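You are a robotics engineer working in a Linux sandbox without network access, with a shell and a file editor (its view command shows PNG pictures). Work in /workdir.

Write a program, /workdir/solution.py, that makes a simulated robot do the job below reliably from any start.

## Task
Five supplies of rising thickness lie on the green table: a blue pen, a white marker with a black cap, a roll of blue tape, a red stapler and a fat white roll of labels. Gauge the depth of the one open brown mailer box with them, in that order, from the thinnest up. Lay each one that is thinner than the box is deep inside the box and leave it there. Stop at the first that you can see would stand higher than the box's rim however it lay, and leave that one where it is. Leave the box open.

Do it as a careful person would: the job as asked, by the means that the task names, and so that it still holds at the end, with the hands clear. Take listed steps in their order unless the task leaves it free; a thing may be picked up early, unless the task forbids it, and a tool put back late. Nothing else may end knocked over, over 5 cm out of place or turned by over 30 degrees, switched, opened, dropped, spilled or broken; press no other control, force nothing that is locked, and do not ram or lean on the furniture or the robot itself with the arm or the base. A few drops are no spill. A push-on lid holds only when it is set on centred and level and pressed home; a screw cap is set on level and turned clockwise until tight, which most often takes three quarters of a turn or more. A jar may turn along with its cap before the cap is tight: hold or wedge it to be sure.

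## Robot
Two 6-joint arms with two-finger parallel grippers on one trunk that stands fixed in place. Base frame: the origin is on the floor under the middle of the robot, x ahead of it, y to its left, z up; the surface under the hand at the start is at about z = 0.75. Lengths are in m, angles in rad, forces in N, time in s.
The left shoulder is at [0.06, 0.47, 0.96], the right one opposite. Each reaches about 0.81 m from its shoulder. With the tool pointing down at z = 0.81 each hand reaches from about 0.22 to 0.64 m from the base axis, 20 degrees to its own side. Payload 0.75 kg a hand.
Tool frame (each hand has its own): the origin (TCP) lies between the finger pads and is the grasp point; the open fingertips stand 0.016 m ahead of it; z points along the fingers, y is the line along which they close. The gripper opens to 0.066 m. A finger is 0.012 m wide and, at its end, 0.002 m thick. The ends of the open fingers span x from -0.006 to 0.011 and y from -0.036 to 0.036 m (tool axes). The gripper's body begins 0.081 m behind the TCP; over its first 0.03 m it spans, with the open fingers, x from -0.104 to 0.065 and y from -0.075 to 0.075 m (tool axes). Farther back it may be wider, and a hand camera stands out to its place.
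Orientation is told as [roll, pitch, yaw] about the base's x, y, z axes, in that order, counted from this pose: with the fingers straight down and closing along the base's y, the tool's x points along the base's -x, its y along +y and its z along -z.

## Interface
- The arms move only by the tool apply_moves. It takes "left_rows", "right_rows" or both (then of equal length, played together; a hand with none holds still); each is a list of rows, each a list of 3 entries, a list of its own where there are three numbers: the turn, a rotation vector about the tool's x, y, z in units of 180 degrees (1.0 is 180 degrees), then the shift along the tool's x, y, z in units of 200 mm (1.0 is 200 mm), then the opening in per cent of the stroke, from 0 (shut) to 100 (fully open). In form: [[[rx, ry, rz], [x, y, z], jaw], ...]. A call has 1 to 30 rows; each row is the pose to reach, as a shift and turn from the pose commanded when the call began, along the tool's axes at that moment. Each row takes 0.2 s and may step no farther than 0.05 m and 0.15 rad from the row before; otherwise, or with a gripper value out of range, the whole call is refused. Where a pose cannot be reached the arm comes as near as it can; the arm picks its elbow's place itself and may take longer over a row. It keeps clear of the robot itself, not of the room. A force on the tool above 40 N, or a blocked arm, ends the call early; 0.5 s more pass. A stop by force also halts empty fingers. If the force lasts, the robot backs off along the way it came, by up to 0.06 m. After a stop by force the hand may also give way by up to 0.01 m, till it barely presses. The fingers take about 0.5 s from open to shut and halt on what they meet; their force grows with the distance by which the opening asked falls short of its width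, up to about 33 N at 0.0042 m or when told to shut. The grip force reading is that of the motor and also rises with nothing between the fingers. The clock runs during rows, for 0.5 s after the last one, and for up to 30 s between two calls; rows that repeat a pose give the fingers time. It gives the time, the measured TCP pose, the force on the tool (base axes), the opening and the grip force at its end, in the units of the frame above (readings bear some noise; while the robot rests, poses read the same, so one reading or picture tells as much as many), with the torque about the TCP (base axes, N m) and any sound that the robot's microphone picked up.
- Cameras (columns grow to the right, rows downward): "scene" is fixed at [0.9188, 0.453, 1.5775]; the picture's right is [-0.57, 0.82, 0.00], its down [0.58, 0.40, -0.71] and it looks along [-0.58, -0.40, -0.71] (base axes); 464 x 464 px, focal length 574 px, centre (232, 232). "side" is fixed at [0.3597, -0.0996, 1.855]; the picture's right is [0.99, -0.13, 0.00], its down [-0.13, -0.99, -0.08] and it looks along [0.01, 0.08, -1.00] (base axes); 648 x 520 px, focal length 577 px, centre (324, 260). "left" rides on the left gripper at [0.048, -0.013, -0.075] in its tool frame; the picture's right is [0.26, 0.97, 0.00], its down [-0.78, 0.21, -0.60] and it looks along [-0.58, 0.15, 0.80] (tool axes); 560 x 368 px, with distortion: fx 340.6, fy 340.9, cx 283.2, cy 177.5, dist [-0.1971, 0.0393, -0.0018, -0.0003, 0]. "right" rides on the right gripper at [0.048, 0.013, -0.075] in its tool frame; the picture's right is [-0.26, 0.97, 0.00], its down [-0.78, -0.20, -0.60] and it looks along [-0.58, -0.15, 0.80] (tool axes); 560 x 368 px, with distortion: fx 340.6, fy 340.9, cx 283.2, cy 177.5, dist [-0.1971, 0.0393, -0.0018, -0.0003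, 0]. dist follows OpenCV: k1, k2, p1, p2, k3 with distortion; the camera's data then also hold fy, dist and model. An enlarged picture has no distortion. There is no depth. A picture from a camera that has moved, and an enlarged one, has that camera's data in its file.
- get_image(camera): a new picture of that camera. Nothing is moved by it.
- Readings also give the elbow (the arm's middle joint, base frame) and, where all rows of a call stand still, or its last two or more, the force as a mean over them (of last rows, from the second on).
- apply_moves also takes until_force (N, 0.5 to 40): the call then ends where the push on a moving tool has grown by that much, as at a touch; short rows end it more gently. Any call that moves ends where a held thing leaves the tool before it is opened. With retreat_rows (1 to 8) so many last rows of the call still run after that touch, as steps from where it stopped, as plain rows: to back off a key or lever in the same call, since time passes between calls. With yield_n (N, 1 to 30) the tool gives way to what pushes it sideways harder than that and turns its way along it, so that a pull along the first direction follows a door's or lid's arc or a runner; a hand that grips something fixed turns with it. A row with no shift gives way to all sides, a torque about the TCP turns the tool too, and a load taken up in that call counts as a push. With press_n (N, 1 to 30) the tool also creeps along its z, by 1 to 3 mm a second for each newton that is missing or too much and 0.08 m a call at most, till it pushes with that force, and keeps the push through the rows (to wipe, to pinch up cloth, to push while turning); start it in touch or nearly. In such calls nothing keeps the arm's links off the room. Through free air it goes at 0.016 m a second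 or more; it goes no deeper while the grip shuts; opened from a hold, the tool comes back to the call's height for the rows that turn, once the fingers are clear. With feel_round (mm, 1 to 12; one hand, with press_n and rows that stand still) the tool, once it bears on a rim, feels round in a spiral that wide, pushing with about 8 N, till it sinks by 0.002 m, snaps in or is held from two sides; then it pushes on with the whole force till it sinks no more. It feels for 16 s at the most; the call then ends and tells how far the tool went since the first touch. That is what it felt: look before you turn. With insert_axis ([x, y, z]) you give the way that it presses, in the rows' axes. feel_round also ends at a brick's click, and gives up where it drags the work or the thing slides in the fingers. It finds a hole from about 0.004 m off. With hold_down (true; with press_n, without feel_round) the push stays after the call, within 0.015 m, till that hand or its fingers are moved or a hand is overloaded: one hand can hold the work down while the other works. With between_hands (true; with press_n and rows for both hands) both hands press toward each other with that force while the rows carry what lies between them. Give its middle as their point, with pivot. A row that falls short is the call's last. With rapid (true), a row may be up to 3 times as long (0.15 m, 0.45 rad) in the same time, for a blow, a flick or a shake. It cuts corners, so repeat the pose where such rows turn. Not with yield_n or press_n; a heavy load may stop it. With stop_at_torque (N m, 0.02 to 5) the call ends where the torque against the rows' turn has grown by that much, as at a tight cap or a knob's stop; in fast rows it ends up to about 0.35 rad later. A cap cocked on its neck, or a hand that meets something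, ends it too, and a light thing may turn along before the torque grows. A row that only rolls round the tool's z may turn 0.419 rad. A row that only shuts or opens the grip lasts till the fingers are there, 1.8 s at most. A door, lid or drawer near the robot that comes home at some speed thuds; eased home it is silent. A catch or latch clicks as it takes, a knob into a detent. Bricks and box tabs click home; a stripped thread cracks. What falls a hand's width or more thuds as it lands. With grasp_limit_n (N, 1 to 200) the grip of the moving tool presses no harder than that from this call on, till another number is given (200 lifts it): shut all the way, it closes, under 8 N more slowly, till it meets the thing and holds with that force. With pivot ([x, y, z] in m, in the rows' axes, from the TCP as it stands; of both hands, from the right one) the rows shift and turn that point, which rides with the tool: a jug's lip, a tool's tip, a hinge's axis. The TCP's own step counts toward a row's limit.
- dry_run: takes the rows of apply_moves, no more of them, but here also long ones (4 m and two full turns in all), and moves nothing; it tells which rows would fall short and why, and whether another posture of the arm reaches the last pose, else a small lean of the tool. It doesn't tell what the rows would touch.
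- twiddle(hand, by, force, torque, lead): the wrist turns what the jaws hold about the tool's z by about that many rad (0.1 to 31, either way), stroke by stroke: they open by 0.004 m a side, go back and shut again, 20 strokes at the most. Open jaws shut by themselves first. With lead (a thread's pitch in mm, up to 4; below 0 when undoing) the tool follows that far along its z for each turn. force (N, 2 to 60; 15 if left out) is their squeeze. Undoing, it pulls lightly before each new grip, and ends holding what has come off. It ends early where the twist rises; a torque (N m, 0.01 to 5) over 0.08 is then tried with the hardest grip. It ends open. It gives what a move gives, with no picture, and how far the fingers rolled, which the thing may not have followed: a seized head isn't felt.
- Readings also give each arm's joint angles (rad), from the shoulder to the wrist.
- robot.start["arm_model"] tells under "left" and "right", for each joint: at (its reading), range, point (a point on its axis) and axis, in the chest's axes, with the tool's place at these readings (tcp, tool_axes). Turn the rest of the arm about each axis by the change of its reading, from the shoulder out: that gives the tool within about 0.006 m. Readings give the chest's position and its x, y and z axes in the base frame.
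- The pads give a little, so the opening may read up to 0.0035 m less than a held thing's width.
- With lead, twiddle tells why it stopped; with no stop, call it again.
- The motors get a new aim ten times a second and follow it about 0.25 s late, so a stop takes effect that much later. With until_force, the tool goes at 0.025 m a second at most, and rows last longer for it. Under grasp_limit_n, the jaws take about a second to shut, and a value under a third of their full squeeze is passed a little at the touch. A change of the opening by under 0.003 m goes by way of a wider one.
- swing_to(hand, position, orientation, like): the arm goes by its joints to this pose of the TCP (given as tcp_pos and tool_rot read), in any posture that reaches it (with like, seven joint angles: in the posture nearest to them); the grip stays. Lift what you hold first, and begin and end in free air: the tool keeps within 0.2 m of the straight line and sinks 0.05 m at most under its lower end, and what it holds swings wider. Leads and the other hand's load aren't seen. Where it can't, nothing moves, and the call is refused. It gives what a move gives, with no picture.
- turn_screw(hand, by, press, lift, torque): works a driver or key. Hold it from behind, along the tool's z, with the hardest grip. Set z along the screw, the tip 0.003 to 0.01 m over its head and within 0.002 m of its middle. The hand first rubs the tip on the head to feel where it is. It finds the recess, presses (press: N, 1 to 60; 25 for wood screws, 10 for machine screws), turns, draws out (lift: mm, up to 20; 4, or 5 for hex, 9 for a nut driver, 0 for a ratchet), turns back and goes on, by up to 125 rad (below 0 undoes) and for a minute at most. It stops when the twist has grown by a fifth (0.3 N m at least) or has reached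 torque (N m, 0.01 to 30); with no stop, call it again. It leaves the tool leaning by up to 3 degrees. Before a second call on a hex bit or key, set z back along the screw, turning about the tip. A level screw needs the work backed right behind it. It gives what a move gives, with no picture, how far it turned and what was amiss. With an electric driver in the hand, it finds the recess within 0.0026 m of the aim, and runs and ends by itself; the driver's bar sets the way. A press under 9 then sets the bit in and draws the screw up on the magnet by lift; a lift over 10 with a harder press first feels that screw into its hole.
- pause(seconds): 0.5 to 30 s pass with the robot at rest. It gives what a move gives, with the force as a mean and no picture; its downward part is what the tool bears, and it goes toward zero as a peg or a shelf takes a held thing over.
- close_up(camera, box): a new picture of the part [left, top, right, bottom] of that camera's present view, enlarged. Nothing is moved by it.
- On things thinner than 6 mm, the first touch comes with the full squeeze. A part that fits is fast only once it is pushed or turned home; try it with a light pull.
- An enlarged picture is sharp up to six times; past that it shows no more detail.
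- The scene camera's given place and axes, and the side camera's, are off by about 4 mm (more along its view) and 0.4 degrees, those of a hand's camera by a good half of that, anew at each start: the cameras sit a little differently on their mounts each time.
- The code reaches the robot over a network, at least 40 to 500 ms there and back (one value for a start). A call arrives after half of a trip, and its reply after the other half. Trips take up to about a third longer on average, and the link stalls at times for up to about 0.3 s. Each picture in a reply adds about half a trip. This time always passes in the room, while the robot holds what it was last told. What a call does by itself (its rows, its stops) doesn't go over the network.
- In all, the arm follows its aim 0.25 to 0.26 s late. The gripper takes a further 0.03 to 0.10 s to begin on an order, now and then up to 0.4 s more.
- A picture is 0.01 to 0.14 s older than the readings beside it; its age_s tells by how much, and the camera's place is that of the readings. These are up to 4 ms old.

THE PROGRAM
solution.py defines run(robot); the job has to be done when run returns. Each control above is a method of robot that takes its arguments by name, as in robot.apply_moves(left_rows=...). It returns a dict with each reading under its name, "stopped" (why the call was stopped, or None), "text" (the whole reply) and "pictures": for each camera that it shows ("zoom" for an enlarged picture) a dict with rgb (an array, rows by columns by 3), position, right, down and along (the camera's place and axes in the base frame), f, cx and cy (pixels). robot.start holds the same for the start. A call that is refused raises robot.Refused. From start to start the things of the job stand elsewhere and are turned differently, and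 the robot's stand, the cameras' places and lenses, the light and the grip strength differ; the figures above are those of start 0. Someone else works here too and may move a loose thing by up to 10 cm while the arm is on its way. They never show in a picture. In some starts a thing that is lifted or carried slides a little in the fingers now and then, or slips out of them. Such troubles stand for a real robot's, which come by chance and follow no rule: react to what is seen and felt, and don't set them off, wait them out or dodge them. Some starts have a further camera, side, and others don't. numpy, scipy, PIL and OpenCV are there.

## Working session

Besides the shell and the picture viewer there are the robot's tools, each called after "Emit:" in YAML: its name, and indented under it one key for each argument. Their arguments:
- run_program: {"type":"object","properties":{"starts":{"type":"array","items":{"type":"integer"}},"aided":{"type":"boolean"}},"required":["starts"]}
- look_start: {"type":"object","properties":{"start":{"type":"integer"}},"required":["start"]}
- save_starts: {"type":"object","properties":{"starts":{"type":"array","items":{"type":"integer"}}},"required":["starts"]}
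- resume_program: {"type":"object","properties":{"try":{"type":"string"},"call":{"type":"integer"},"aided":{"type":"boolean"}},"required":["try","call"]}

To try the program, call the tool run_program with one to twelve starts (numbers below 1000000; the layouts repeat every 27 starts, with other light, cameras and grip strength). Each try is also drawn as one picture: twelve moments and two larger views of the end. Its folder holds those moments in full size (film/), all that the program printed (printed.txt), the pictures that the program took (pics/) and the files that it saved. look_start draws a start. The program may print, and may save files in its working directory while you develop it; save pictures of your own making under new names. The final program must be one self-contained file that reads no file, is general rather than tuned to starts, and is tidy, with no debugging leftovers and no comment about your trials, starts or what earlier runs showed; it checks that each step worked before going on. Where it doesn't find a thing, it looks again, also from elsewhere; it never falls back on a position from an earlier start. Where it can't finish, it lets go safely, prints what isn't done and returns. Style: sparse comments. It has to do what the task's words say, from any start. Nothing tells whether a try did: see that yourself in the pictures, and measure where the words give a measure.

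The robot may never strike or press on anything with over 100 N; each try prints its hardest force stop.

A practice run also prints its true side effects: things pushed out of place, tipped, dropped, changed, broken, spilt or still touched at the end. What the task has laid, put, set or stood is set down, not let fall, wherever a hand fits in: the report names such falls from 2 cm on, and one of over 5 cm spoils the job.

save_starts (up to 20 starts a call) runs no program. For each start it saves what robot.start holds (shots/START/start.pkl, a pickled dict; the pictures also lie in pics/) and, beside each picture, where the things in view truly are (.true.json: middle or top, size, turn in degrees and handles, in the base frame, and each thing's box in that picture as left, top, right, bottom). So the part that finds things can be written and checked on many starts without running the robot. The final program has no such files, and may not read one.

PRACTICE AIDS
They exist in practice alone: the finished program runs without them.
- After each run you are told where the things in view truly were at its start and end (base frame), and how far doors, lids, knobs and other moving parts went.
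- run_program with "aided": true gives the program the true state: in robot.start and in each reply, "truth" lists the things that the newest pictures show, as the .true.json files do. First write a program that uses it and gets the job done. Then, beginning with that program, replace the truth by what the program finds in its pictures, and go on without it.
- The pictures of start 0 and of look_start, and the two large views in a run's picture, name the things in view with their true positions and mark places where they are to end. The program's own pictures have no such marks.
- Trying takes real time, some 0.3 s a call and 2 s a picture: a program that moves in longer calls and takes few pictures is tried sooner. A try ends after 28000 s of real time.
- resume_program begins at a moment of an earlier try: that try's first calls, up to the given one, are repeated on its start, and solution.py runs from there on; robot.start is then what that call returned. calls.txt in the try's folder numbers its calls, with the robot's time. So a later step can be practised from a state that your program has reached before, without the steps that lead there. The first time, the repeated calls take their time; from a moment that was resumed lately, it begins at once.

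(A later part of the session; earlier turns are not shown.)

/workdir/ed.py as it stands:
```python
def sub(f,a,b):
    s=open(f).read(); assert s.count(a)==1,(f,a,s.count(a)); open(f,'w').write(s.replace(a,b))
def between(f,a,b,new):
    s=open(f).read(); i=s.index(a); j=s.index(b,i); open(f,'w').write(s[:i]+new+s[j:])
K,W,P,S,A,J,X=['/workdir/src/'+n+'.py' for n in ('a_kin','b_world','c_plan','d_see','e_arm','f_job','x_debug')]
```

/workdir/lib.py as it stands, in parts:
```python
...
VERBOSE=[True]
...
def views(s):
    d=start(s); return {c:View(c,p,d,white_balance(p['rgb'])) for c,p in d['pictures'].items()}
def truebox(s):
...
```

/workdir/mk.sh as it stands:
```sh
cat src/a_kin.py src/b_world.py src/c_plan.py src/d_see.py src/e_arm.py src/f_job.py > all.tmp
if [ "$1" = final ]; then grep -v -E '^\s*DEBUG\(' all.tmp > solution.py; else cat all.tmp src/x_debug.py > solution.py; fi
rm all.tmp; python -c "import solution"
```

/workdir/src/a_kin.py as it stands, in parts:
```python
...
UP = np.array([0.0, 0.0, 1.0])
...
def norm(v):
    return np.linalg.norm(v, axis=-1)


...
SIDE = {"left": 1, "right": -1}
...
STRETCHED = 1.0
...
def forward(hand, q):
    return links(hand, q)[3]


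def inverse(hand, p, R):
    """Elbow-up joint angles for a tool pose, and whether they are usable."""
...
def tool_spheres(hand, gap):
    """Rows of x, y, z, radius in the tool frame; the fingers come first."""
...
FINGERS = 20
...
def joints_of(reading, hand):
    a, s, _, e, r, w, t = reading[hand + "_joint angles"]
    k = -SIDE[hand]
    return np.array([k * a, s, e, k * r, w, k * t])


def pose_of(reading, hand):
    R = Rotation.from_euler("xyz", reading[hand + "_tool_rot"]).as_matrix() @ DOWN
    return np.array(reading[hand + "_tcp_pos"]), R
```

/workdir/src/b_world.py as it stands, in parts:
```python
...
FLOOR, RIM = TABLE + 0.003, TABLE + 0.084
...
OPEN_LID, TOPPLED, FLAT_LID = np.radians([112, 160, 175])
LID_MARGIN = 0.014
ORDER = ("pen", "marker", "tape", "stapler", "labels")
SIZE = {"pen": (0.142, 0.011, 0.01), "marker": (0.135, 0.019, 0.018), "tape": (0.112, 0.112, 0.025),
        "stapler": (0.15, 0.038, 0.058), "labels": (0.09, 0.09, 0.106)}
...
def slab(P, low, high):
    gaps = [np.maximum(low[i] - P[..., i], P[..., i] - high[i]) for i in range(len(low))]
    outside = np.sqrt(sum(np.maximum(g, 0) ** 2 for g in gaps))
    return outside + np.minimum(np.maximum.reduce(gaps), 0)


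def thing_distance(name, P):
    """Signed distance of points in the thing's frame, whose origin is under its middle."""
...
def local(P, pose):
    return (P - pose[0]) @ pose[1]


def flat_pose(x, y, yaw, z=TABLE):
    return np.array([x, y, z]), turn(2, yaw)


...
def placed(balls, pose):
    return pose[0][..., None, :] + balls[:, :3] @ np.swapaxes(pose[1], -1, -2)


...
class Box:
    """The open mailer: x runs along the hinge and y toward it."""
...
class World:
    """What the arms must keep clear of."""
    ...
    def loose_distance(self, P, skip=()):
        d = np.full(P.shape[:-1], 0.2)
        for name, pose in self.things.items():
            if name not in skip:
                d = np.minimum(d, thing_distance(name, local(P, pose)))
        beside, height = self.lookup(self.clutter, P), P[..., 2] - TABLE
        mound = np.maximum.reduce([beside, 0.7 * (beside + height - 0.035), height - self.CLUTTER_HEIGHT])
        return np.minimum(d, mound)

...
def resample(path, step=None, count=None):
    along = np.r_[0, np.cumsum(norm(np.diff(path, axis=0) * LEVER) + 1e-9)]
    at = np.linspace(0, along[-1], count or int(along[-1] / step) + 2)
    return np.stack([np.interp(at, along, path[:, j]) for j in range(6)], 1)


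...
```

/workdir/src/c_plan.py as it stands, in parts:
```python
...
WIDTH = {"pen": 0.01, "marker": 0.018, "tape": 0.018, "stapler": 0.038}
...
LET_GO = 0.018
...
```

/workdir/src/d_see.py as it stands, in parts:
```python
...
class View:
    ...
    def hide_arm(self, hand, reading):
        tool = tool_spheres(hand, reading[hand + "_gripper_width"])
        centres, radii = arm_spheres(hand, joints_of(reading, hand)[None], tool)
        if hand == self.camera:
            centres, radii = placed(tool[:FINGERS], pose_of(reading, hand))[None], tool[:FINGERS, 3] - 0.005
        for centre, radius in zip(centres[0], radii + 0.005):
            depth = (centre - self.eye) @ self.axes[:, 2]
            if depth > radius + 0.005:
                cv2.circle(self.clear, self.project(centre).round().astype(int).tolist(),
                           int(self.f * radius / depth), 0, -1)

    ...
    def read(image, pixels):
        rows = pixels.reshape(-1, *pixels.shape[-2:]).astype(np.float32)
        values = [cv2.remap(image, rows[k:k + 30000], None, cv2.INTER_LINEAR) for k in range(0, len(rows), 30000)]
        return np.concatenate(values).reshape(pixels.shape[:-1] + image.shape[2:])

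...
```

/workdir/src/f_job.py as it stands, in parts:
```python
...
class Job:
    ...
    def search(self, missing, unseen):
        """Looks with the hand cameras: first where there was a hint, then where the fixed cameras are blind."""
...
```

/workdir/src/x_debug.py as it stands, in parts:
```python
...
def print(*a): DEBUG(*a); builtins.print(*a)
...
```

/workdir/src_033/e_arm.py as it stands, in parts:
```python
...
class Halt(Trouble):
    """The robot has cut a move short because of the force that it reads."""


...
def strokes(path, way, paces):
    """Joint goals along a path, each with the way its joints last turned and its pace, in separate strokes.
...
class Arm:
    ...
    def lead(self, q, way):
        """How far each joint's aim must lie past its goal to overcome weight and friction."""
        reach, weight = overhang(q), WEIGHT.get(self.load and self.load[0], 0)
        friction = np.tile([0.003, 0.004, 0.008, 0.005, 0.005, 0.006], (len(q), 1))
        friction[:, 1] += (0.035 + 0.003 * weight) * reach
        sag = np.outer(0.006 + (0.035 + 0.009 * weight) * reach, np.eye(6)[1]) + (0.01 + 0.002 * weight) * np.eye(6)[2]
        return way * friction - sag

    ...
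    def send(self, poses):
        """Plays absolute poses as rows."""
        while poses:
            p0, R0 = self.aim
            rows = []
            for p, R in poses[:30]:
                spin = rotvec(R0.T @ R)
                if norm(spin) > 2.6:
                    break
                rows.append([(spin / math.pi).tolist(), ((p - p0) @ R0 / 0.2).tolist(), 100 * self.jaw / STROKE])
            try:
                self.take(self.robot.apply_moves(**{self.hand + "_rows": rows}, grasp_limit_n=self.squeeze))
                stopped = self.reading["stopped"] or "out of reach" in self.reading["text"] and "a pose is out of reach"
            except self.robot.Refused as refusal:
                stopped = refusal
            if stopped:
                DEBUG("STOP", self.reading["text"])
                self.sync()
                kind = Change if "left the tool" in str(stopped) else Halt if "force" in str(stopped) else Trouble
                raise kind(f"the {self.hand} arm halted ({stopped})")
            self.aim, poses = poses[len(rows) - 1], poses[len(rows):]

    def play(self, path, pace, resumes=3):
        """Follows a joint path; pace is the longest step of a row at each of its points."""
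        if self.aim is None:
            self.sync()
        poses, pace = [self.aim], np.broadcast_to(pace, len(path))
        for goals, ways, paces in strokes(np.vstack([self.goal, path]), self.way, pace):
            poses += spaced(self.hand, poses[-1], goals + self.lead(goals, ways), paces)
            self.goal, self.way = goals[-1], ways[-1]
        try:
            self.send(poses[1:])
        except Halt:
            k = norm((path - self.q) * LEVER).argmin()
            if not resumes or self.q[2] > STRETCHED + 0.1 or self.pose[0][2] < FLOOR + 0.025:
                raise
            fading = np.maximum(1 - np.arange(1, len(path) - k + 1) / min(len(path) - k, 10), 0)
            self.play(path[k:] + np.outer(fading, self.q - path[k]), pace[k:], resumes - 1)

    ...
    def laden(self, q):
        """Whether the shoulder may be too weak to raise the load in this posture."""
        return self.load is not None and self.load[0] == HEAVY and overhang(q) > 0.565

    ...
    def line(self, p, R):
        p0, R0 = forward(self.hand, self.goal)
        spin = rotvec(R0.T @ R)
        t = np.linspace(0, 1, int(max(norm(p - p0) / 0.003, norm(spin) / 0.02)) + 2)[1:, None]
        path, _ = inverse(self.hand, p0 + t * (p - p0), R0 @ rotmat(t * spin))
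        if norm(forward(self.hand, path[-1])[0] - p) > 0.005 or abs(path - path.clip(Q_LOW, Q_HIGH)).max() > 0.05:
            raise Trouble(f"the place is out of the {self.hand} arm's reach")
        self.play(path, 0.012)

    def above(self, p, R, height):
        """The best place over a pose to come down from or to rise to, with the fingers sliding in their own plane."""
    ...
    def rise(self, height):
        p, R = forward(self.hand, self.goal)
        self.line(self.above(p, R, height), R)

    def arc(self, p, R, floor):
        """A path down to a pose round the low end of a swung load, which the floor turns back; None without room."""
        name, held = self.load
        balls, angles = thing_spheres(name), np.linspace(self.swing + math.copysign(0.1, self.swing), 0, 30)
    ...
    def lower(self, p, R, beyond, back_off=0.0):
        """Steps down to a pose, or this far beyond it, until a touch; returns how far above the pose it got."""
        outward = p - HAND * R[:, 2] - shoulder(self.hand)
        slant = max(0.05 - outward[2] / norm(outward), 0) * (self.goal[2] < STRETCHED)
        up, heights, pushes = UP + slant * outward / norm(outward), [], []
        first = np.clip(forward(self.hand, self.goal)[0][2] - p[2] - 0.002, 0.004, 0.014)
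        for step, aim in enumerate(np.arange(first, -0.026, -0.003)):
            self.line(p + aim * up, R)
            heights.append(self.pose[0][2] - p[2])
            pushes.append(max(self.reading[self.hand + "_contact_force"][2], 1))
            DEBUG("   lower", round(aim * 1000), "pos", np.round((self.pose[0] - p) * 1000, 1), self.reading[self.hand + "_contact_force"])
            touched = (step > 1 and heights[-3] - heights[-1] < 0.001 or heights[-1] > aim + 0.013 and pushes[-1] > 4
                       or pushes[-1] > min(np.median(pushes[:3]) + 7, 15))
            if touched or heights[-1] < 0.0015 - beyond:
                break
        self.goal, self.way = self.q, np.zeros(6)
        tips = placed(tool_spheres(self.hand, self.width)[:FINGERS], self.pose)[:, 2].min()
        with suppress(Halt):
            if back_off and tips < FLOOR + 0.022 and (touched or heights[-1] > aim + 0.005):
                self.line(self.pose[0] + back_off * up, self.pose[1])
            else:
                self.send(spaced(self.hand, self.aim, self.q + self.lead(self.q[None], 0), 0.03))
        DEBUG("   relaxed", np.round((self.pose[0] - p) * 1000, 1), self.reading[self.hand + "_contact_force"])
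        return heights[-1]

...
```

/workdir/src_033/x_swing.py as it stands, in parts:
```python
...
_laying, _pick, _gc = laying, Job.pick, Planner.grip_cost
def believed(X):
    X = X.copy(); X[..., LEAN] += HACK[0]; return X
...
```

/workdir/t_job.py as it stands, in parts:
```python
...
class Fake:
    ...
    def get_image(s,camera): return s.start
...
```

```bash
cd /workdir && for r in 035_start89 034_start89; do sed -n '/===== marker/,/===== tape/p' runs/$r/log.txt | sed -n '/lay at/,$p' | cut -c1-150; done; python - <<'E'
import pickle,glob
for run in ('035_start89','034_start89'):
    for f in sorted(glob.glob(f'runs/{run}/r*.pkl')):
        n=int(f.split('/r')[-1][:3])
        if 55<n<106:
            d=pickle.load(open(f,'rb')); T={t['name']+('T' if 'top' in t else ''):t for t in d.get('truth') or []}
            print(f[5:],round(d['t']),[(k,t.get('now',t.get('top'))) for k,t in T.items() if 'box' in k or 'flap' in k],[t['centre'] for k,t in T.items() if k=='dust flap'])
E
ls runs/035_start89/film runs/034_start89/film
```

```text
  lay at [ 0.565  0.048 -0.336  0.753] sink 0.011
go right room [43. 40. 65. 37.] ends [60. 57.] len 507 s e [0.94 0.87]
      [85 scene t=140 cpu=33]
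box [ 0.594 -0.02 ] [ -0.7 111.8] 0.0799 0.36 False | err [-5. -4.] -0.7 lid 112.4
      [86 right t=140 cpu=34]
   in hand [ 2.98  0.08  1.56  0.14 -0.  ] [ 0.14  0.09  0.05  0.04  0.03  0.02  0.09  0.15  0.16  0.07  0.05  0.15  0.11 -0.08 -0.01]
  swing 0.0 0 planned slope 0.26 | err [-10.  -9.] -6 tilt 32 z [0.83, 0.873]
go right room [39. 42. 93. 48.] ends [57. 39.] len 246 s e [1.05 0.89]
   lower 14 pos [ 3.6  4.2 24.6] [-7.4, -6.3, -4.3]
   lower 11 pos [0.2 1.9 7.4] [-2.2, -3.5, 5.6]
   lower 8 pos [0.6 1.9 6.4] [5.9, 4.6, 5.0]
   lower 5 pos [0.7 2.1 5.4] [5.3, 3.6, 5.1]
   lower 2 pos [0.4 2.4 3.5] [6.2, 4.3, 5.7]
   lower -1 pos [0.5 2.6 2.1] [4.3, 2.7, 6.0]
   lower -4 pos [0.1 2.6 0.4] [-0.7, -0.7, 6.6]
   relaxed [-0.2  2.6  0.3] [-12.3, -10.1, 0.8]
      [96 right t=153 cpu=34]
  before release 0.0155 | err [ -8. -17.] -6 tilt 31 z [0.748, 0.782]
      [99 right t=161 cpu=34]
  follow marker [23.4  6.6 -3.4  1.6] 0.2 0.76 | err [19. -8.] -10 tilt 36 z [0.748, 0.775]
===== tape
  lay at [ 0.574  0.028 -0.306  0.753] sink 0.009
go right room [43. 39. 65. 41.] ends [56. 69.] len 471 s e [0.93 0.88]
      [86 scene t=164 cpu=36]
box [ 0.605 -0.02 ] [ -0.  171.3] 0.0819 0.34 False | err [ 6. -4.] -0.0 lid 112.2
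      [87 right t=164 cpu=37]
   in hand [-0.18 -0.37 -0.14 -0.03  0.02] [ 0.13  0.13  0.13  0.09  0.1   0.13  0.12  0.18  0.15  0.13  0.05  0.05  0.03 -0.04 -0.06]
  swing -0.0 0 planned slope 0.18 | err [-3. -7.] -6 tilt 28 z [0.834, 0.873]
go right room [44. 42. 95. 62.] ends [68. 46.] len 231 s e [1.04 0.91]
   lower 14 pos [ 3.5  3.1 22.1] [-6.0, -4.9, -6.5]
   lower 11 pos [1.1 1.8 9.9] [5.1, 3.7, 4.2]
   lower 8 pos [0.1 0.9 6.2] [5.2, 3.7, 5.1]
   lower 5 pos [0.3 1.3 3.6] [4.6, 3.4, 4.9]
   lower 2 pos [0.6 1.4 3.1] [5.3, 3.9, 6.1]
   lower -1 pos [0.3 1.3 1.5] [-10.6, -7.2, 9.8]
   lower -4 pos [0.5 2.1 0.4] [-3.1, -1.8, 7.8]
   relaxed [0.2 2.2 0.3] [-4.7, -3.8, -0.2]
      [97 right t=178 cpu=37]
  before release 0.0155 | err [ -1. -15.] -7 tilt 27 z [0.748, 0.781]
      [100 right t=184 cpu=37]
  follow marker [16.6  6.8 -3.3  0.5] 0.42 0.7 | err [19. -5.] -9 tilt 18 z [0.75, 0.773]
===== tape
035_start89/r064_right.pkl 94 [('mailer boxT', [0.599, -0.016, 0.753]), ('mailer box', None), ('dust flap', 0.2), ('mailer box lid', 112.4), ('front flap', 0.0)] [[0.766, 0.16, 0.981]]
035_start89/r067_right.pkl 97 [('mailer boxT', [0.599, -0.016, 0.753]), ('mailer box', None), ('dust flap', 0.2), ('mailer box lid', 112.4), ('front flap', 0.0)] [[0.766, 0.16, 0.981]]
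035_start89/r070_scene.pkl 112 [('mailer boxT', [0.599, -0.016, 0.753]), ('dust flap', 0.2)] [[0.432, 0.16, 0.981]]
035_start89/r073_right.pkl 122 [('mailer boxT', [0.599, -0.016, 0.753]), ('dust flap', 0.2), ('mailer box', None), ('mailer box lid', 112.4)] [[0.432, 0.16, 0.981]]
035_start89/r082_right.pkl 130 [('mailer boxT', [0.599, -0.016, 0.753]), ('mailer box', None), ('dust flap', 0.2), ('mailer box lid', 112.4)] [[0.432, 0.16, 0.981]]
035_start89/r085_scene.pkl 140 [('mailer boxT', [0.599, -0.016, 0.753]), ('mailer box', None), ('mailer box lid', 112.4), ('dust flap', 0.2), ('front flap', 90.0)] [[0.766, 0.16, 0.981]]
035_start89/r086_right.pkl 140 [('mailer boxT', [0.599, -0.016, 0.753]), ('mailer box', None), ('mailer box lid', 112.4), ('dust flap', 0.2), ('front flap', 90.0)] [[0.766, 0.16, 0.981]]
035_start89/r096_right.pkl 153 [('mailer boxT', [0.599, -0.016, 0.753]), ('mailer box', None), ('mailer box lid', 112.6), ('dust flap', 0.4), ('front flap', 90.1)] [[0.767, 0.16, 0.981]]
035_start89/r099_right.pkl 161 [('mailer boxT', [0.598, -0.018, 0.753]), ('mailer box', None), ('dust flap', 0.6), ('mailer box lid', 115.6), ('front flap', 90.1)] [[0.765, 0.167, 0.979]]
035_start89/r101_scene.pkl 168 [('mailer boxT', [0.598, -0.018, 0.753]), ('dust flap', 0.5)] [[0.429, 0.165, 0.979]]
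035_start89/r103_left.pkl 180 [('mailer boxT', [0.598, -0.018, 0.753]), ('dust flap', 0.5), ('mailer box lid', 115.6), ('front flap', 90.1)] [[0.429, 0.165, 0.979]]
034_start89/r056_scene.pkl 105 [('mailer boxT', [0.599, -0.016, 0.753]), ('mailer box', None), ('mailer box lid', 112.2), ('dust flap', 0.0), ('front flap', 90.0)] [[0.766, 0.159, 0.981]]
034_start89/r058_scene.pkl 111 [('mailer boxT', [0.599, -0.016, 0.753]), ('mailer box', None), ('mailer box lid', 112.2), ('dust flap', 0.0), ('front flap', 90.0)] [[0.766, 0.159, 0.981]]
034_start89/r059_right.pkl 111 [('mailer boxT', [0.599, -0.016, 0.753]), ('mailer box', None), ('mailer box lid', 112.2), ('dust flap', 0.0), ('front flap', 90.0)] [[0.766, 0.159, 0.981]]
034_start89/r066_right.pkl 123 [('mailer boxT', [0.599, -0.016, 0.753]), ('mailer box', None), ('mailer box lid', 112.2), ('dust flap', 0.0), ('front flap', 90.0)] [[0.766, 0.159, 0.981]]
034_start89/r069_right.pkl 131 [('mailer boxT', [0.599, -0.016, 0.753]), ('mailer box', None), ('dust flap', 0.1), ('mailer box lid', 112.2), ('front flap', 90.0)] [[0.766, 0.159, 0.981]]
034_start89/r071_scene.pkl 138 [('mailer boxT', [0.599, -0.016, 0.753]), ('dust flap', 0.1)] [[0.432, 0.159, 0.981]]
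034_start89/r074_right.pkl 148 [('mailer boxT', [0.599, -0.016, 0.753]), ('mailer box', None), ('dust flap', 0.1), ('mailer box lid', 112.2)] [[0.432, 0.159, 0.981]]
034_start89/r083_right.pkl 156 [('mailer boxT', [0.599, -0.016, 0.753]), ('mailer box', None), ('dust flap', 0.1), ('mailer box lid', 112.2)] [[0.432, 0.159, 0.981]]
034_start89/r086_scene.pkl 164 [('mailer boxT', [0.599, -0.016, 0.753]), ('mailer box', None), ('mailer box lid', 112.2), ('dust flap', 0.1), ('front flap', 90.0)] [[0.766, 0.159, 0.981]]
034_start89/r087_right.pkl 164 [('mailer boxT', [0.599, -0.016, 0.753]), ('mailer box', None), ('mailer box lid', 112.2), ('dust flap', 0.1), ('front flap', 90.0)] [[0.766, 0.159, 0.981]]
034_start89/r097_right.pkl 178 [('mailer boxT', [0.599, -0.016, 0.753]), ('mailer box', None), ('mailer box lid', 112.3), ('dust flap', 0.2), ('front flap', 90.0)] [[0.766, 0.16, 0.981]]
034_start89/r100_right.pkl 184 [('mailer boxT', [0.597, -0.022, 0.753]), ('mailer box', None), ('mailer box lid', 175.0), ('dust flap', 0.8), ('front flap', 0.0)] [[0.762, 0.274, 0.878]]
034_start89/r102_scene.pkl 191 [('mailer boxT', [0.597, -0.022, 0.753]), ('dust flap', 0.7)] [[0.427, 0.272, 0.878]]
034_start89/r104_left.pkl 201 [('mailer boxT', [0.597, -0.022, 0.753]), ('dust flap', 0.8), ('mailer box lid', 175.0), ('front flap', 95.2), ('mailer box', None)] [[0.762, 0.274, 0.878]]
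runs/034_start89/film:
00_0s.png
01_33s.png
02_55s.png
03_83s.png
04_111s.png
05_131s.png
06_156s.png
07_184s.png
08_221s.png
09_267s.png
10_334s.png
11_364s.png

runs/035_start89/film:
00_0s.png
01_33s.png
02_51s.png
03_69s.png
04_89s.png
05_120s.png
06_148s.png
07_189s.png
08_216s.png
09_247s.png
10_305s.png
11_344s.png
```

```bash
cd /workdir && cat t_rel.py; cat > t_jolt.py <<'E'
from lib import *
import re
rows=[]
for run in sorted(sum([glob.glob(f'runs/{a}_*') for a in sys.argv[1:]],[])):
    L=open(run+'/log.txt').read().split('\n'); low=[]; boxed=False
    for k,l in enumerate(L):
        if l.startswith('====='): name=l.split()[1]
        if l.startswith('  lay at'): boxed='0.753]' in l; low=[]
        if l.startswith('   lower'):
            a=re.findall(r'-?[\d.]+',l); low.append((float(a[0]),float(a[3]),float(a[6])))
        if l.startswith('   relaxed'): rel=float(re.findall(r'-?[\d.]+',l)[2])
        if l.startswith('  before release') and boxed:
            n=int(L[k-1].split('[')[1].split()[0]); hand=L[k-1].split()[1]
            F=sorted(glob.glob(run+'/r*.pkl')); i=[int(os.path.basename(f)[1:4]) for f in F].index(n)
            d0,d1,d2=[pickle.load(open(F[j],'rb')) for j in (i-1,i,i+1)]
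            b=lambda d:np.array(d['all']['top']['top'][:2])*1000
            def lid(d):
                t=[t for t in d['truth'] if t['name']=='mailer box lid' and t['now']>50]; return t[0]['now'] if t else np.nan
            tips=placed(tool_spheres(hand,d1[hand+'_gripper_width'])[:FINGERS],pose_of(d1,hand))[:,2].min()-FLOOR
            z=re.findall(r'z \[([\d.]+)',l); low=np.array(low); lag=low[:,1]-low[:,0]
            rows.append((norm(b(d2)-b(d1)),norm(b(d1)-b(d0)),lid(d2)-lid(d1),(lag[-1]-lag.min()),rel-low[-1,1],tips*1000,float(z[0])*1000-753,run[5:].replace('_start',':'),name,' '.join('%.0f'%v for v in lag),low[-1,1],joints_of(d1,hand)[2]))
rows.sort(key=lambda r:-r[0]-np.nan_to_num(abs(r[2])))
print('rel low lid growth back tips gap')
for r in rows[:22]: print('%.0f %.0f %.1f | g%.1f b%.1f tips %.0f gap %.0f %s %s [%s] h%.0f e%.2f'%r)
pickle.dump(rows,open('v/jolt.pkl','wb'))
R=np.array([r[:7] for r in rows]); print(len(R))
for lo,hi in((0,1),(1,2),(2,3),(3,4),(4,6),(6,30)):
    m=(R[:,3]>=lo)&(R[:,3]<hi); print('growth',lo,hi,m.sum(),'gap',R[m,6].mean().round(1),R[m,6].std().round(1),R[m,6].max().round(),'low tips',(R[m,5]<22).sum(),'backed',(R[m,4]>1.5).sum(),'jolts',(R[m,0]>1.5).sum())
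E
python t_jolt.py 025 026 027 028 033 034 035
```

```text
import glob,re,sys
H={'pen':.005,'marker':.009,'tape':.0125,'stapler':.016}
rows=[]
for d in sorted(sum([glob.glob(f'runs/{a}*/log.txt') for a in sys.argv[1:]],[])):
    name=None; z=0
    for l in open(d):
        if l.startswith('====='): name=l.split()[1]
        m=re.search(r'lay at \[(.*)\] sink (\S+)',l)
        if m: z=float(m[1].split()[-1]); sink=float(m[2])
        m=re.search(r'before release.*z \[(\S+), (\S+)\]',l)
        if m and z>0.751:
            a,b=float(m[1]),float(m[2]); rows.append((round(1000*((a+b)/2-0.753-H[name])),round(1000*(a-0.753)),round(sink*1000),name,d[5:-8]))
rows.sort(reverse=True)
print('drop gap planned')
for r in rows:
    if r[0]>=17: print(*r,end=' | ')
import numpy as np
print(len(rows), 'gap mean/sd/max',np.mean([r[1] for r in rows]),np.std([r[1] for r in rows]),max(r[1] for r in rows))Traceback (most recent call last):
  File "/workdir/t_jolt.py", line 10, in <module>
    a=re.findall(r'-?[\d.]+',l); low.append((float(a[0]),float(a[3]),float(a[6])))
                                 ^^^^^^^^^^
AttributeError: 'numpy.ndarray' object has no attribute 'append'
```

```bash
cd /workdir && sed -i "s/low=np.array(low); lag=low\[:,1\]-low\[:,0\]/lo_=np.array(low); lag=lo_[:,1]-lo_[:,0]/; s/rel-low\[-1,1\]/rel-lo_[-1,1]/; s/for v in lag),low\[-1,1\]/for v in lag),lo_[-1,1]/" t_jolt.py && python t_jolt.py 025 026 027 028 033 034 035
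```

```text
rel low lid growth back tips gap
6 0 62.7 | g6.2 b-0.1 tips 12 gap -5 034:89 marker [8 -1 -2 -1 1 2 4] h0 e0.90
4 0 1.8 | g1.1 b0.9 tips 11 gap -2 027:78 marker [12 -3 -5 -4] h1 e0.84
2 0 3.0 | g8.0 b-0.1 tips 16 gap -5 035:89 marker [11 -4 -2 0 2 3 4] h0 e0.87
2 0 1.2 | g3.2 b-0.6 tips 10 gap -6 025:39 marker [-12 -9 -8] h-0 e0.94
1 0 0.7 | g9.1 b-0.5 tips 38 gap 4 033:98 tape [-9 -8 -6 -3 0] h2 e0.65
1 0 0.1 | g7.4 b9.8 tips 80 gap 5 027:74 stapler [5 8 10 13] h18 e0.70
0 0 1.5 | g1.0 b-0.4 tips 43 gap 7 027:80 tape [-3 -3 -2 -2 -2] h-0 e0.78
1 0 0.0 | g0.0 b0.1 tips 9 gap -7 034:89 tape [6 -4 -7] h1 e0.84
1 0 0.2 | g2.0 b0.1 tips 9 gap -5 035:89 tape [14 -5 -6 -4] h1 e0.86
1 3 0.1 | g1.8 b-6.0 tips 40 gap -1 025:39 stapler [-4 -3 -1 -1 -2] h0 e0.78
1 0 0.1 | g1.4 b4.0 tips 40 gap 9 027:55 stapler [1 -1 1 -2 -1] h1 e0.71
1 2 -0.1 | g0.0 b-0.1 tips 70 gap -3 035:111 stapler [-13] h1 e0.74
1 1 -0.1 | g13.2 b0.2 tips 70 gap -2 027:57 stapler [-4 -4 -1 -1 2 3 6 9] h2 e0.70
1 0 0.0 | g16.6 b1.5 tips 56 gap 2 027:55 tape [-9 -5 8] h16 e0.91
1 0 0.0 | g2.0 b-0.2 tips 61 gap 0 035:125 stapler [-4 -5 -2 -4 -3] h-1 e0.85
0 0 0.7 | g0.0 b-0.3 tips 17 gap 11 035:134 marker [4 -5 -7] h1 e0.98
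0 0 0.6 | g0.0 b4.7 tips 41 gap -1 026:42 tape [-2 -2 -2 -2 -2] h-0 e0.71
0 0 0.5 | g0.0 b-1.2 tips 11 gap 5 026:43 marker [-13] h1 e0.89
0 0 0.4 | g0.0 b3.2 tips 33 gap 3 025:37 stapler [2 -1 0 -0 -2] h0 e0.71
0 0 0.4 | g3.0 b-0.8 tips 54 gap 8 035:134 stapler [-5 -2 -2 -2 -2] h-0 e0.70
0 0 0.3 | g2.5 b-0.4 tips 16 gap -1 033:107 marker [-2 -1 -2 1 1 1] h-0 e1.04
0 0 0.2 | g1.2 b1.9 tips 22 gap 9 026:45 marker [4 -5 -3 -4] h1 e0.76
184
growth 0 1 76 gap 3.2 5.5 16.0 low tips 34 backed 12 jolts 0
growth 1 2 36 gap 0.9 4.7 10.0 low tips 15 backed 6 jolts 1
growth 2 3 18 gap 0.9 4.6 11.0 low tips 11 backed 4 jolts 0
growth 3 4 12 gap 0.8 5.8 10.0 low tips 6 backed 1 jolts 1
growth 4 6 18 gap 0.3 6.1 19.0 low tips 4 backed 3 jolts 0
growth 6 30 24 gap 1.8 6.6 15.0 low tips 7 backed 5 jolts 2
```

```bash
cd /workdir && sed -n '94,102p' runs/034_start89/calls.txt | cut -c1-200; cat > solution.py <<'E'
def show(tag, r):
    print(tag, r.get("right_gripper_width"), r.get("right_tcp_pos"), [(t["name"], t.get("now", t.get("top"))) for t in r.get("truth") or [] if t["name"].startswith("mailer") and ("now" in t or "top" in t)])
def run(robot):
    r = robot.apply_moves(right_rows=[[[0,0,0],[0,0,0],54.5]]*3, grasp_limit_n=200); show("open", r)
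    show("pic", robot.get_image(camera="right"))
    robot.pause(seconds=3)
    show("pic", robot.get_image(camera="right"))
E
```

```text
94 176.5 s apply_moves
95 177.2 s apply_moves
96 178.1 s apply_moves
97 178.1 s get_image
98 179.6 s apply_moves
99 184.3 s apply_moves
100 184.4 s get_image
101 191.2 s apply_moves
102 191.3 s get_image
```

Emit:
resume_program:
  try: "034_start89"
  call: 97
  aided: true

```text
start 89: the program ran to its end; ended at 183 s after 4 calls; force stops 0; side effects: mailer is still touched; picture: runs/036_start89/film.png
truly, at the start (base frame, m): pen middle [0.278, 0.147, 0.755], turned -21.0 degrees; mailer box top [0.599, -0.016, 0.753], turned 0.0 degrees; marker pen middle [0.337, -0.067, 0.759], turned -84.0 degrees; masking tape middle [0.331, 0.318, 0.762], turned 39.0 degrees; stapler middle [0.296, -0.245, 0.766], turned -148.0 degrees; dust flap middle [0.432, 0.159, 0.981], turned to 0.0 degrees (shut 0.0, open 60.0); mailer box lid middle [0.599, 0.191, 0.97], turned to 112.2 degrees (shut 0.0, open 112.0); front flap middle [0.599, 0.259, 1.148], turned to 90.0 degrees (shut 0.0, open 90.0); stapler arm middle [0.295, -0.246, 0.791], turned to -0.0 degrees (shut 0.0, open 9.0); mailer box middle [0.599, -0.015, 0.792], turned 0.0 degrees
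truly, at the end (base frame, m): pen middle [0.554, 0.066, 0.759], turned 165.0 degrees; mailer box top [0.599, -0.018, 0.753], turned 0.0 degrees; marker pen middle [0.574, 0.042, 0.762], turned -11.0 degrees; masking tape middle [0.331, 0.318, 0.762], turned 39.0 degrees; stapler middle [0.296, -0.245, 0.766], turned -148.0 degrees; mailer box middle [0.599, -0.017, 0.792], turned 0.0 degrees; mailer box lid middle [0.598, 0.191, 0.97], turned to 112.8 degrees (shut 0.0, open 112.0); dust flap middle [0.431, 0.159, 0.981], turned to 0.4 degrees (shut 0.0, open 60.0); dust flap middle [0.766, 0.16, 0.981], turned to 0.4 degrees (shut 0.0, open 60.0); front flap middle [0.873, 0.066, 0.793], turned to 0.0 degrees (shut 0.0, open 90.0); stapler arm middle [0.295, -0.246, 0.791], turned to -0.0 degrees (shut 0.0, open 9.0); bagged navy top middle [0.617, 0.427, 0.782], turned -88.0 degrees; bagged checked shirt middle [0.672, 0.441, 0.763], turned -89.0 degrees; front flap middle [0.598, 0.261, 1.147], turned to 90.1 degrees (shut 0.0, open 90.0)
truly, parts that move: dust flap turns from 0 (shut) to 60 (open) degrees: 0 at the start, 0 to 0.1 on the way, 0.1 at the end; mailer box lid turns from 0 (shut) to 112 (open) degrees: 112.2 at the start, 112.2 to 112.8 on the way, 112.8 at the end; front flap turns from 0 (shut) to 90 (open) degrees: 90 at the start, 90 to 90 on the way, 90 at the end; stapler arm turns from 0 (shut) to 9 (open) degrees: -0 at the start, -0 to -0 on the way, -0 at the end; dust flap turns from 0 (shut) to 60 (open) degrees: 0 at the start, 0 to 0 on the way, 0 at the end; dust flap turns from 0 (shut) to 60 (open) degrees: 0 at the start, 0 to 0.1 on the way, 0.1 at the end; front flap turns from 0 (shut) to 90 (open) degrees: 90 at the start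, 90 to 90 on the way, 90 at the end; front flap turns from 0 (shut) to 90 (open) degrees: 0 at the start, 0 to 0 on the way, 0 at the end
open 0.0354 [0.5655, 0.0278, 0.7861] [('mailer box', [0.599, -0.018, 0.753]), ('mailer box lid', 112.7)]
pic None None [('mailer box', [0.599, -0.018, 0.753]), ('mailer box lid', 112.7)]
pic None None [('mailer box', [0.599, -0.018, 0.753]), ('mailer box lid', 112.8)]
```

```bash
cd /workdir && cat > src/x_rise.py <<'E'

def DEBUG(*a): pass
def show(tag, r):
    print(tag, r.get("right_tcp_pos"), r.get("right_contact_force"), [(t.get("now", t.get("top"))) for t in r.get("truth") or [] if t["name"].startswith("mailer") and ("now" in t or "top" in t)])
def run(robot):
    np.set_printoptions(suppress=True, linewidth=200, precision=1)
    world = World(); world.box = Box(0.605, -0.02, 0, FLAT_LID)
    Arm(robot, world, "left", None); arm = Arm(robot, world, "right", np.random.default_rng(0))
    arm.jaw = 0.036
    arm.aim = forward("right", arm.q + arm.lead(arm.q[None], 0)[0])
    p0 = arm.pose[0]; show("start", robot.start)
    send = arm.send
    def spy(poses):
        print("aim", (arm.aim[0]-p0)*1000, " ".join(str((p - p0) * 1000) for p, R in poses))
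        if PIECES:
            for pose in poses:
                send([pose]); show(str((pose[0]-p0)*1000) + str((arm.pose[0]-p0)*1000), arm.reading)
        else:
            send(poses)
    arm.send = spy
    arm.rise(0.03)
    show("end", arm.reading)
    show("pic", robot.get_image(camera="right"))
PIECES = False
E
cat src/[a-f]_*.py src/x_rise.py > solution.py
```

```text
(no output)
```

Emit:
resume_program:
  try: "034_start89"
  call: 98
  aided: true

```text
start 89: the program ran to its end; ended at 182 s after 2 calls; force stops 0; side effects: none; picture: runs/037_start89/film.png
truly, at the start (base frame, m): pen middle [0.278, 0.147, 0.755], turned -21.0 degrees; mailer box top [0.599, -0.016, 0.753], turned 0.0 degrees; marker pen middle [0.337, -0.067, 0.759], turned -84.0 degrees; masking tape middle [0.331, 0.318, 0.762], turned 39.0 degrees; stapler middle [0.296, -0.245, 0.766], turned -148.0 degrees; dust flap middle [0.432, 0.159, 0.981], turned to 0.0 degrees (shut 0.0, open 60.0); mailer box lid middle [0.599, 0.191, 0.97], turned to 112.2 degrees (shut 0.0, open 112.0); front flap middle [0.599, 0.259, 1.148], turned to 90.0 degrees (shut 0.0, open 90.0); stapler arm middle [0.295, -0.246, 0.791], turned to -0.0 degrees (shut 0.0, open 9.0); mailer box middle [0.599, -0.015, 0.792], turned 0.0 degrees
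truly, at the end (base frame, m): pen middle [0.554, 0.066, 0.759], turned 165.0 degrees; mailer box top [0.599, -0.018, 0.753], turned 0.0 degrees; marker pen middle [0.574, 0.042, 0.762], turned -11.0 degrees; masking tape middle [0.331, 0.318, 0.762], turned 39.0 degrees; stapler middle [0.296, -0.245, 0.766], turned -148.0 degrees; mailer box middle [0.599, -0.017, 0.792], turned 0.0 degrees; mailer box lid middle [0.598, 0.191, 0.97], turned to 112.7 degrees (shut 0.0, open 112.0); dust flap middle [0.431, 0.158, 0.981], turned to 0.3 degrees (shut 0.0, open 60.0); dust flap middle [0.766, 0.159, 0.981], turned to 0.3 degrees (shut 0.0, open 60.0); front flap middle [0.873, 0.066, 0.793], turned to 0.0 degrees (shut 0.0, open 90.0); stapler arm middle [0.295, -0.246, 0.791], turned to -0.0 degrees (shut 0.0, open 9.0); bagged navy top middle [0.617, 0.427, 0.782], turned -88.0 degrees; bagged checked shirt middle [0.672, 0.441, 0.763], turned -89.0 degrees; front flap middle [0.598, 0.26, 1.147], turned to 90.1 degrees (shut 0.0, open 90.0)
truly, parts that move: dust flap turns from 0 (shut) to 60 (open) degrees: 0 at the start, 0 to 0 on the way, 0 at the end; mailer box lid turns from 0 (shut) to 112 (open) degrees: 112.2 at the start, 112.2 to 112.7 on the way, 112.7 at the end; front flap turns from 0 (shut) to 90 (open) degrees: 90 at the start, 90 to 90 on the way, 90 at the end; stapler arm turns from 0 (shut) to 9 (open) degrees: -0 at the start, -0 to -0 on the way, -0 at the end; dust flap turns from 0 (shut) to 60 (open) degrees: 0.2 at the start, 0.2 to 0.2 on the way, 0.2 at the end; dust flap turns from 0 (shut) to 60 (open) degrees: 0.2 at the start, 0.2 to 0.2 on the way, 0.2 at the end; front flap turns from 0 (shut) to 90 (open) degrees: 0 at the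 start, 0 to 0 on the way, 0 at the end; front flap turns from 0 (shut) to 90 (open) degrees: 90 at the start, 90 to 90 on the way, 90 at the end
start [0.5655, 0.0278, 0.7859] [-4.0, -2.8, 1.8] [[0.599, -0.018, 0.753], 112.7]
aim [ 4.9  4.5 22.5] [ 8.8  7.9 43. ] [ 8.7  8.  53.3] [ 8.9  8.1 63.7] [ 8.9  8.  74.4] [ 5.6  5.1 53.7] [ 2.8  2.7 38.4] [-0.7 -0.4 27.8]
end [0.5623, 0.0244, 0.7978] [8.0, 6.8, -0.1] [[0.599, -0.018, 0.753], 112.7]
pic None None [[0.599, -0.018, 0.753], 112.7]
```

```bash
cd /workdir && cat > t_rise.py <<'E'
from lib import *
np.set_printoptions(precision=0)
class Fake:
    def __init__(s,d): s.start=d
def rise(run,n,name,h,show=True):
    d=pickle.load(open(glob.glob(f'runs/{run}/r{n:03d}_*.pkl')[0],'rb')); hand=list(d['pictures'])[0]
    F=sorted(glob.glob(f'runs/{run}/r*.pkl')); d2=pickle.load(open(F[[int(os.path.basename(f)[1:4]) for f in F].index(n)+1],'rb'))
    w=World(); w.box=Box(*d['box']); w.things=d2['things']; w.clutter=np.ones(w.SHAPE)
    arms={k:Arm(Fake(d),w,k,np.random.default_rng(0)) for k in SIDE}; a=arms[hand]
    a.jaw=a.width=WIDTH[name]+LET_GO; a.aim=forward(hand,a.q+a.lead(a.q[None],0)[0]); p0,R0=forward(hand,a.q)
    t=a.above(p0,R0,h); path,_=inverse(hand,np.linspace(p0,t,12),np.tile(R0,(12,1,1)))
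    print(run,n,'target',(t-p0)*1000,'reached',(pose_of(d2,hand)[0]-a.pose[0])*1000,'z axis',R0[:,2]*100)
    for goals,ways,paces in strokes(path,np.zeros(6),np.full(12,.012)): print('   ',ways[-1][1:3],(forward(hand,goals[-1])[0]-p0)*1000)
for a in sys.argv[1:]:
    r,n=a.split(':'); rise(r,int(n),'marker',.03)
E
grep -B1 "before release 0.01[5-7]" runs/027_start78/log.txt runs/025_start39/log.txt | grep "\[[0-9]* [lr]" | head; python t_rise.py 034_start89:97 035_start89:96
```

```text
runs/027_start78/log.txt-      [66 left t=155 cpu=43]
runs/027_start78/log.txt-      [106 left t=227 cpu=60]
runs/025_start39/log.txt-      [97 right t=201 cpu=65]
runs/025_start39/log.txt-      [132 left t=268 cpu=81]
034_start89 97 target [-12. -28.  30.] reached [-12. -29.  27.] z axis [ 40.  61. -69.]
    [-1. -1.] [ 4.  2. 13.]
    [1. 1.] [-4. -7. -6.]
    [-1. -1.] [ 1. -4. 18.]
    [-1.  1.] [-12. -28.  30.]
035_start89 96 target [-16. -29.  30.] reached [-15. -31.  25.] z axis [ 38.  64. -67.]
    [1. 1.] [ -4.  -5. -11.]
    [-1. -1.] [ 2. -0. 17.]
    [1. 1.] [ -7. -10.  -5.]
    [-1.  1.] [-16. -29.  30.]
```

```bash
cd /workdir && python - <<'E'
from ed import *
sub(A,'''        self.play(path, 0.012)

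    def above''','''        self.play(resample(np.vstack([self.goal, path]), 0.003)[1:], 0.012)

    def above''')
sub(A,'''        p, R = forward(self.hand, self.goal)
        self.line(self.above(p, R, height), R)
''','''        p, R = forward(self.hand, self.goal)
        top = self.above(p, R, height)
        if self.goal[2] < STRETCHED and not self.laden(self.goal):
            self.line(p + 0.012 * UP, R)
        self.line(top, R)
''')
sub(A,'''                kind = Change if "left the tool" in str(stopped) else Halt if "force" in str(stopped) else Trouble
''','''                friction = "force" in str(stopped) and self.q[2] < STRETCHED + 0.1
                kind = Change if "left the tool" in str(stopped) else Halt if friction else Trouble
''')
sub(A,'''            if not resumes or self.q[2] > STRETCHED + 0.1 or self.pose[0][2] < FLOOR + 0.025:
''','''            if not resumes or self.pose[0][2] < FLOOR + 0.025:
''')
sub(A,'''    """The robot has cut a move short because of the force that it reads."""''','''    """The robot has cut a move short for a force that may be no more than a stretched arm's friction."""''')
sub(W,'''                d = np.minimum(d, thing_distance(name, local(P, pose)))
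''','''                d = np.minimum(d, thing_distance(name, local(P, pose)) - TALL_MARGIN * (name == "labels"))
''')
sub(W,'LID_MARGIN = 0.014','LID_MARGIN, TALL_MARGIN = 0.014, 0.015')
E
cat > t_rise2.py <<'E'
from lib import *
VERBOSE[0]=False
np.set_printoptions(precision=0)
class Fake:
    def __init__(s,d): s.start=d
import re
for run in sorted(sum([glob.glob(f'runs/{a}') for a in sys.argv[1:]],[])):
    L=open(run+'/log.txt').read().split('\n'); out=[]
    for k,l in enumerate(L):
        if l.startswith('====='): name=l.split()[1]
        if l.startswith('  lay at'): boxed='0.753]' in l
        if not(l.startswith('  before release') and boxed): continue
        n=int(L[k-1].split('[')[1].split()[0]); F=sorted(glob.glob(run+'/r*.pkl')); i=[int(os.path.basename(f)[1:4]) for f in F].index(n)
        d,d2=[pickle.load(open(F[j],'rb')) for j in (i,i+1)]; hand=list(d['pictures'])[0]
        w=World(); w.box=Box(*d['box']); w.things=d2['things']; w.clutter=np.ones(w.SHAPE)
        a={k:Arm(Fake(d),w,k,np.random.default_rng(0)) for k in SIDE}[hand]
        a.jaw=a.width=WIDTH[name]+LET_GO; p0=forward(hand,a.q)[0]; Z=[]
        def play(path,pace):
            for goals,ways,paces in strokes(np.vstack([a.goal,path]),a.way,np.broadcast_to(pace,len(path))):
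                Z.append(round((forward(hand,goals[-1])[0][2]-p0[2])*1000)); a.goal,a.way=goals[-1],ways[-1]
        a.play=play; a.rise(SIZE[name][2]+.012); out.append(f'{name[:3]} {Z}')
    print(run[5:],*out)
E
python t_rise2.py '034_start89' '035_*' '033_*' | tr -d , | cut -c1-330
```

```text
033_start101 pen [12 24 11 26 13 27 15 29 17 31 19 24 19] mar [13 30] tap [14 38 34] sta [12 70]
033_start106 pen [12 22] mar [12 30] tap [12 37] sta [12 70]
033_start107 pen [22] mar [30] tap [37] sta [12 70]
033_start81 pen [12 22] mar [15 37 27] tap [12 34 22 42 34] sta [12 70]
033_start83 pen [14 23] mar [15 32 28] tap [14 39] sta [12 70]
033_start84 pen [12 22] mar [12 32] tap [14 38] sta [14 70]
033_start90 pen [12 22] mar [12 31] tap [12 37] sta [12 70]
033_start98 pen [15 24 19] mar [13 35 23 33 27] tap [12 37] sta [13 70]
034_start89 pen [15 26 13 27 14 28 15 29 16 22] mar [15 27 14 28 16 30 18 30] tap [13 37] sta [12 70]
035_start111 pen [12 22] mar [12 37 25 32] tap [13 37] sta [13 70]
035_start117 pen [13 22] mar [12 32] tap [12 37] sta [13 70]
035_start125 pen [14 23] mar [13 8 30 26] tap [12 28 16 35 23 42 31 37 34] sta [14 70]
035_start128 pen [12 24 11 26 13 28 15 30 17 32 19 25] mar [13 30] tap [14 40] sta [12 70]
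035_start134 pen [22] mar [12 30] tap [37] sta [12 70]
035_start89 pen [13 29 19 23] mar [15 27 14 28 15 29 17 31 30] tap [13 46 33] sta [12 70]
```

```bash
cd /workdir && python - <<'E'
from ed import *
sub(A,'''        up, heights, pushes = UP + slant * outward / norm(outward), [], []
''','''        up, heights, lags, pushes = UP + slant * outward / norm(outward), [], [], []
''')
sub(A,'''            heights.append(self.pose[0][2] - p[2])
''','''            heights.append(self.pose[0][2] - p[2])
            lags.append(heights[-1] - aim)
''')
sub(A,"or heights[-1] > aim + 0.013 and pushes[-1] > 4","or lags[-1] > 0.013 and pushes[-1] > 4")
sub(A,"(touched or heights[-1] > aim + 0.005)","(touched or lags[-1] > min(*lags, 0.001) + 0.004)")
E
sh mk.sh; grep -A12 "^STOP" runs/035_start117/log.txt | grep -E "right_tcp|right_contact|right_torque|right_tool" | head -4; grep -E "^ *(21[0-5]) " runs/035_start117/calls.txt; ls runs/035_start117/film; python - <<'E'
from lib import *
d=pickle.load(open(glob.glob('runs/035_start117/r211_*.pkl')[0] if glob.glob('runs/035_start117/r211_*.pkl') else glob.glob('runs/035_start117/r212_*.pkl')[0],'rb'))
import re
t=open('runs/035_start117/log.txt').read(); t=t[t.index('STOP'):]
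g=lambda k:eval(re.search(k+r': (\[.*\])',t)[1])
r={'right_tcp_pos':g('right_tcp_pos'),'right_tool_rot':g('right_tool_rot')}
balls=tool_spheres('right',.066); C=placed(balls,pose_of(r,'right'))
for tag,c in(('true',(.353,-.45)),('believed',d['things']['labels'][0][:2])):
    gap=thing_distance('labels',local(C,flat_pose(*c,0)))-balls[:,3]; print(tag,c,gap.min(),balls[gap.argmin()])
print('tips',C[:FINGERS,2].min(), 'platform gap',(slab(C,(-.3,-.6,0),(.18,.6,.833))-balls[:,3]).min())
E
```

```text
right_tcp_pos: [0.268, -0.2937, 0.8146]
right_tool_rot: [0.066, 0.435, -0.724]
right_contact_force: [-1.3, 2.7, 7.9]
right_torque: [-1.82, -1.84, -0.13]
210 575.0 s apply_moves
211 575.1 s get_image
212 576.2 s apply_moves
213 578.1 s apply_moves
214 579.0 s swing_to
215 580.5 s apply_moves
00_0s.png
01_54s.png
02_102s.png
03_142s.png
04_206s.png
05_275s.png
06_345s.png
07_448s.png
08_566s.png
09_632s.png
10_702s.png
11_746s.png
true (0.353, -0.45) -0.0017864896406129711 [-0.106 -0.008 -0.116  0.021]
believed [ 0.366 -0.481] 0.018121977221518922 [-0.106 -0.008 -0.116  0.021]
tips 0.799418966812825 platform gap 0.04210017579642943
```

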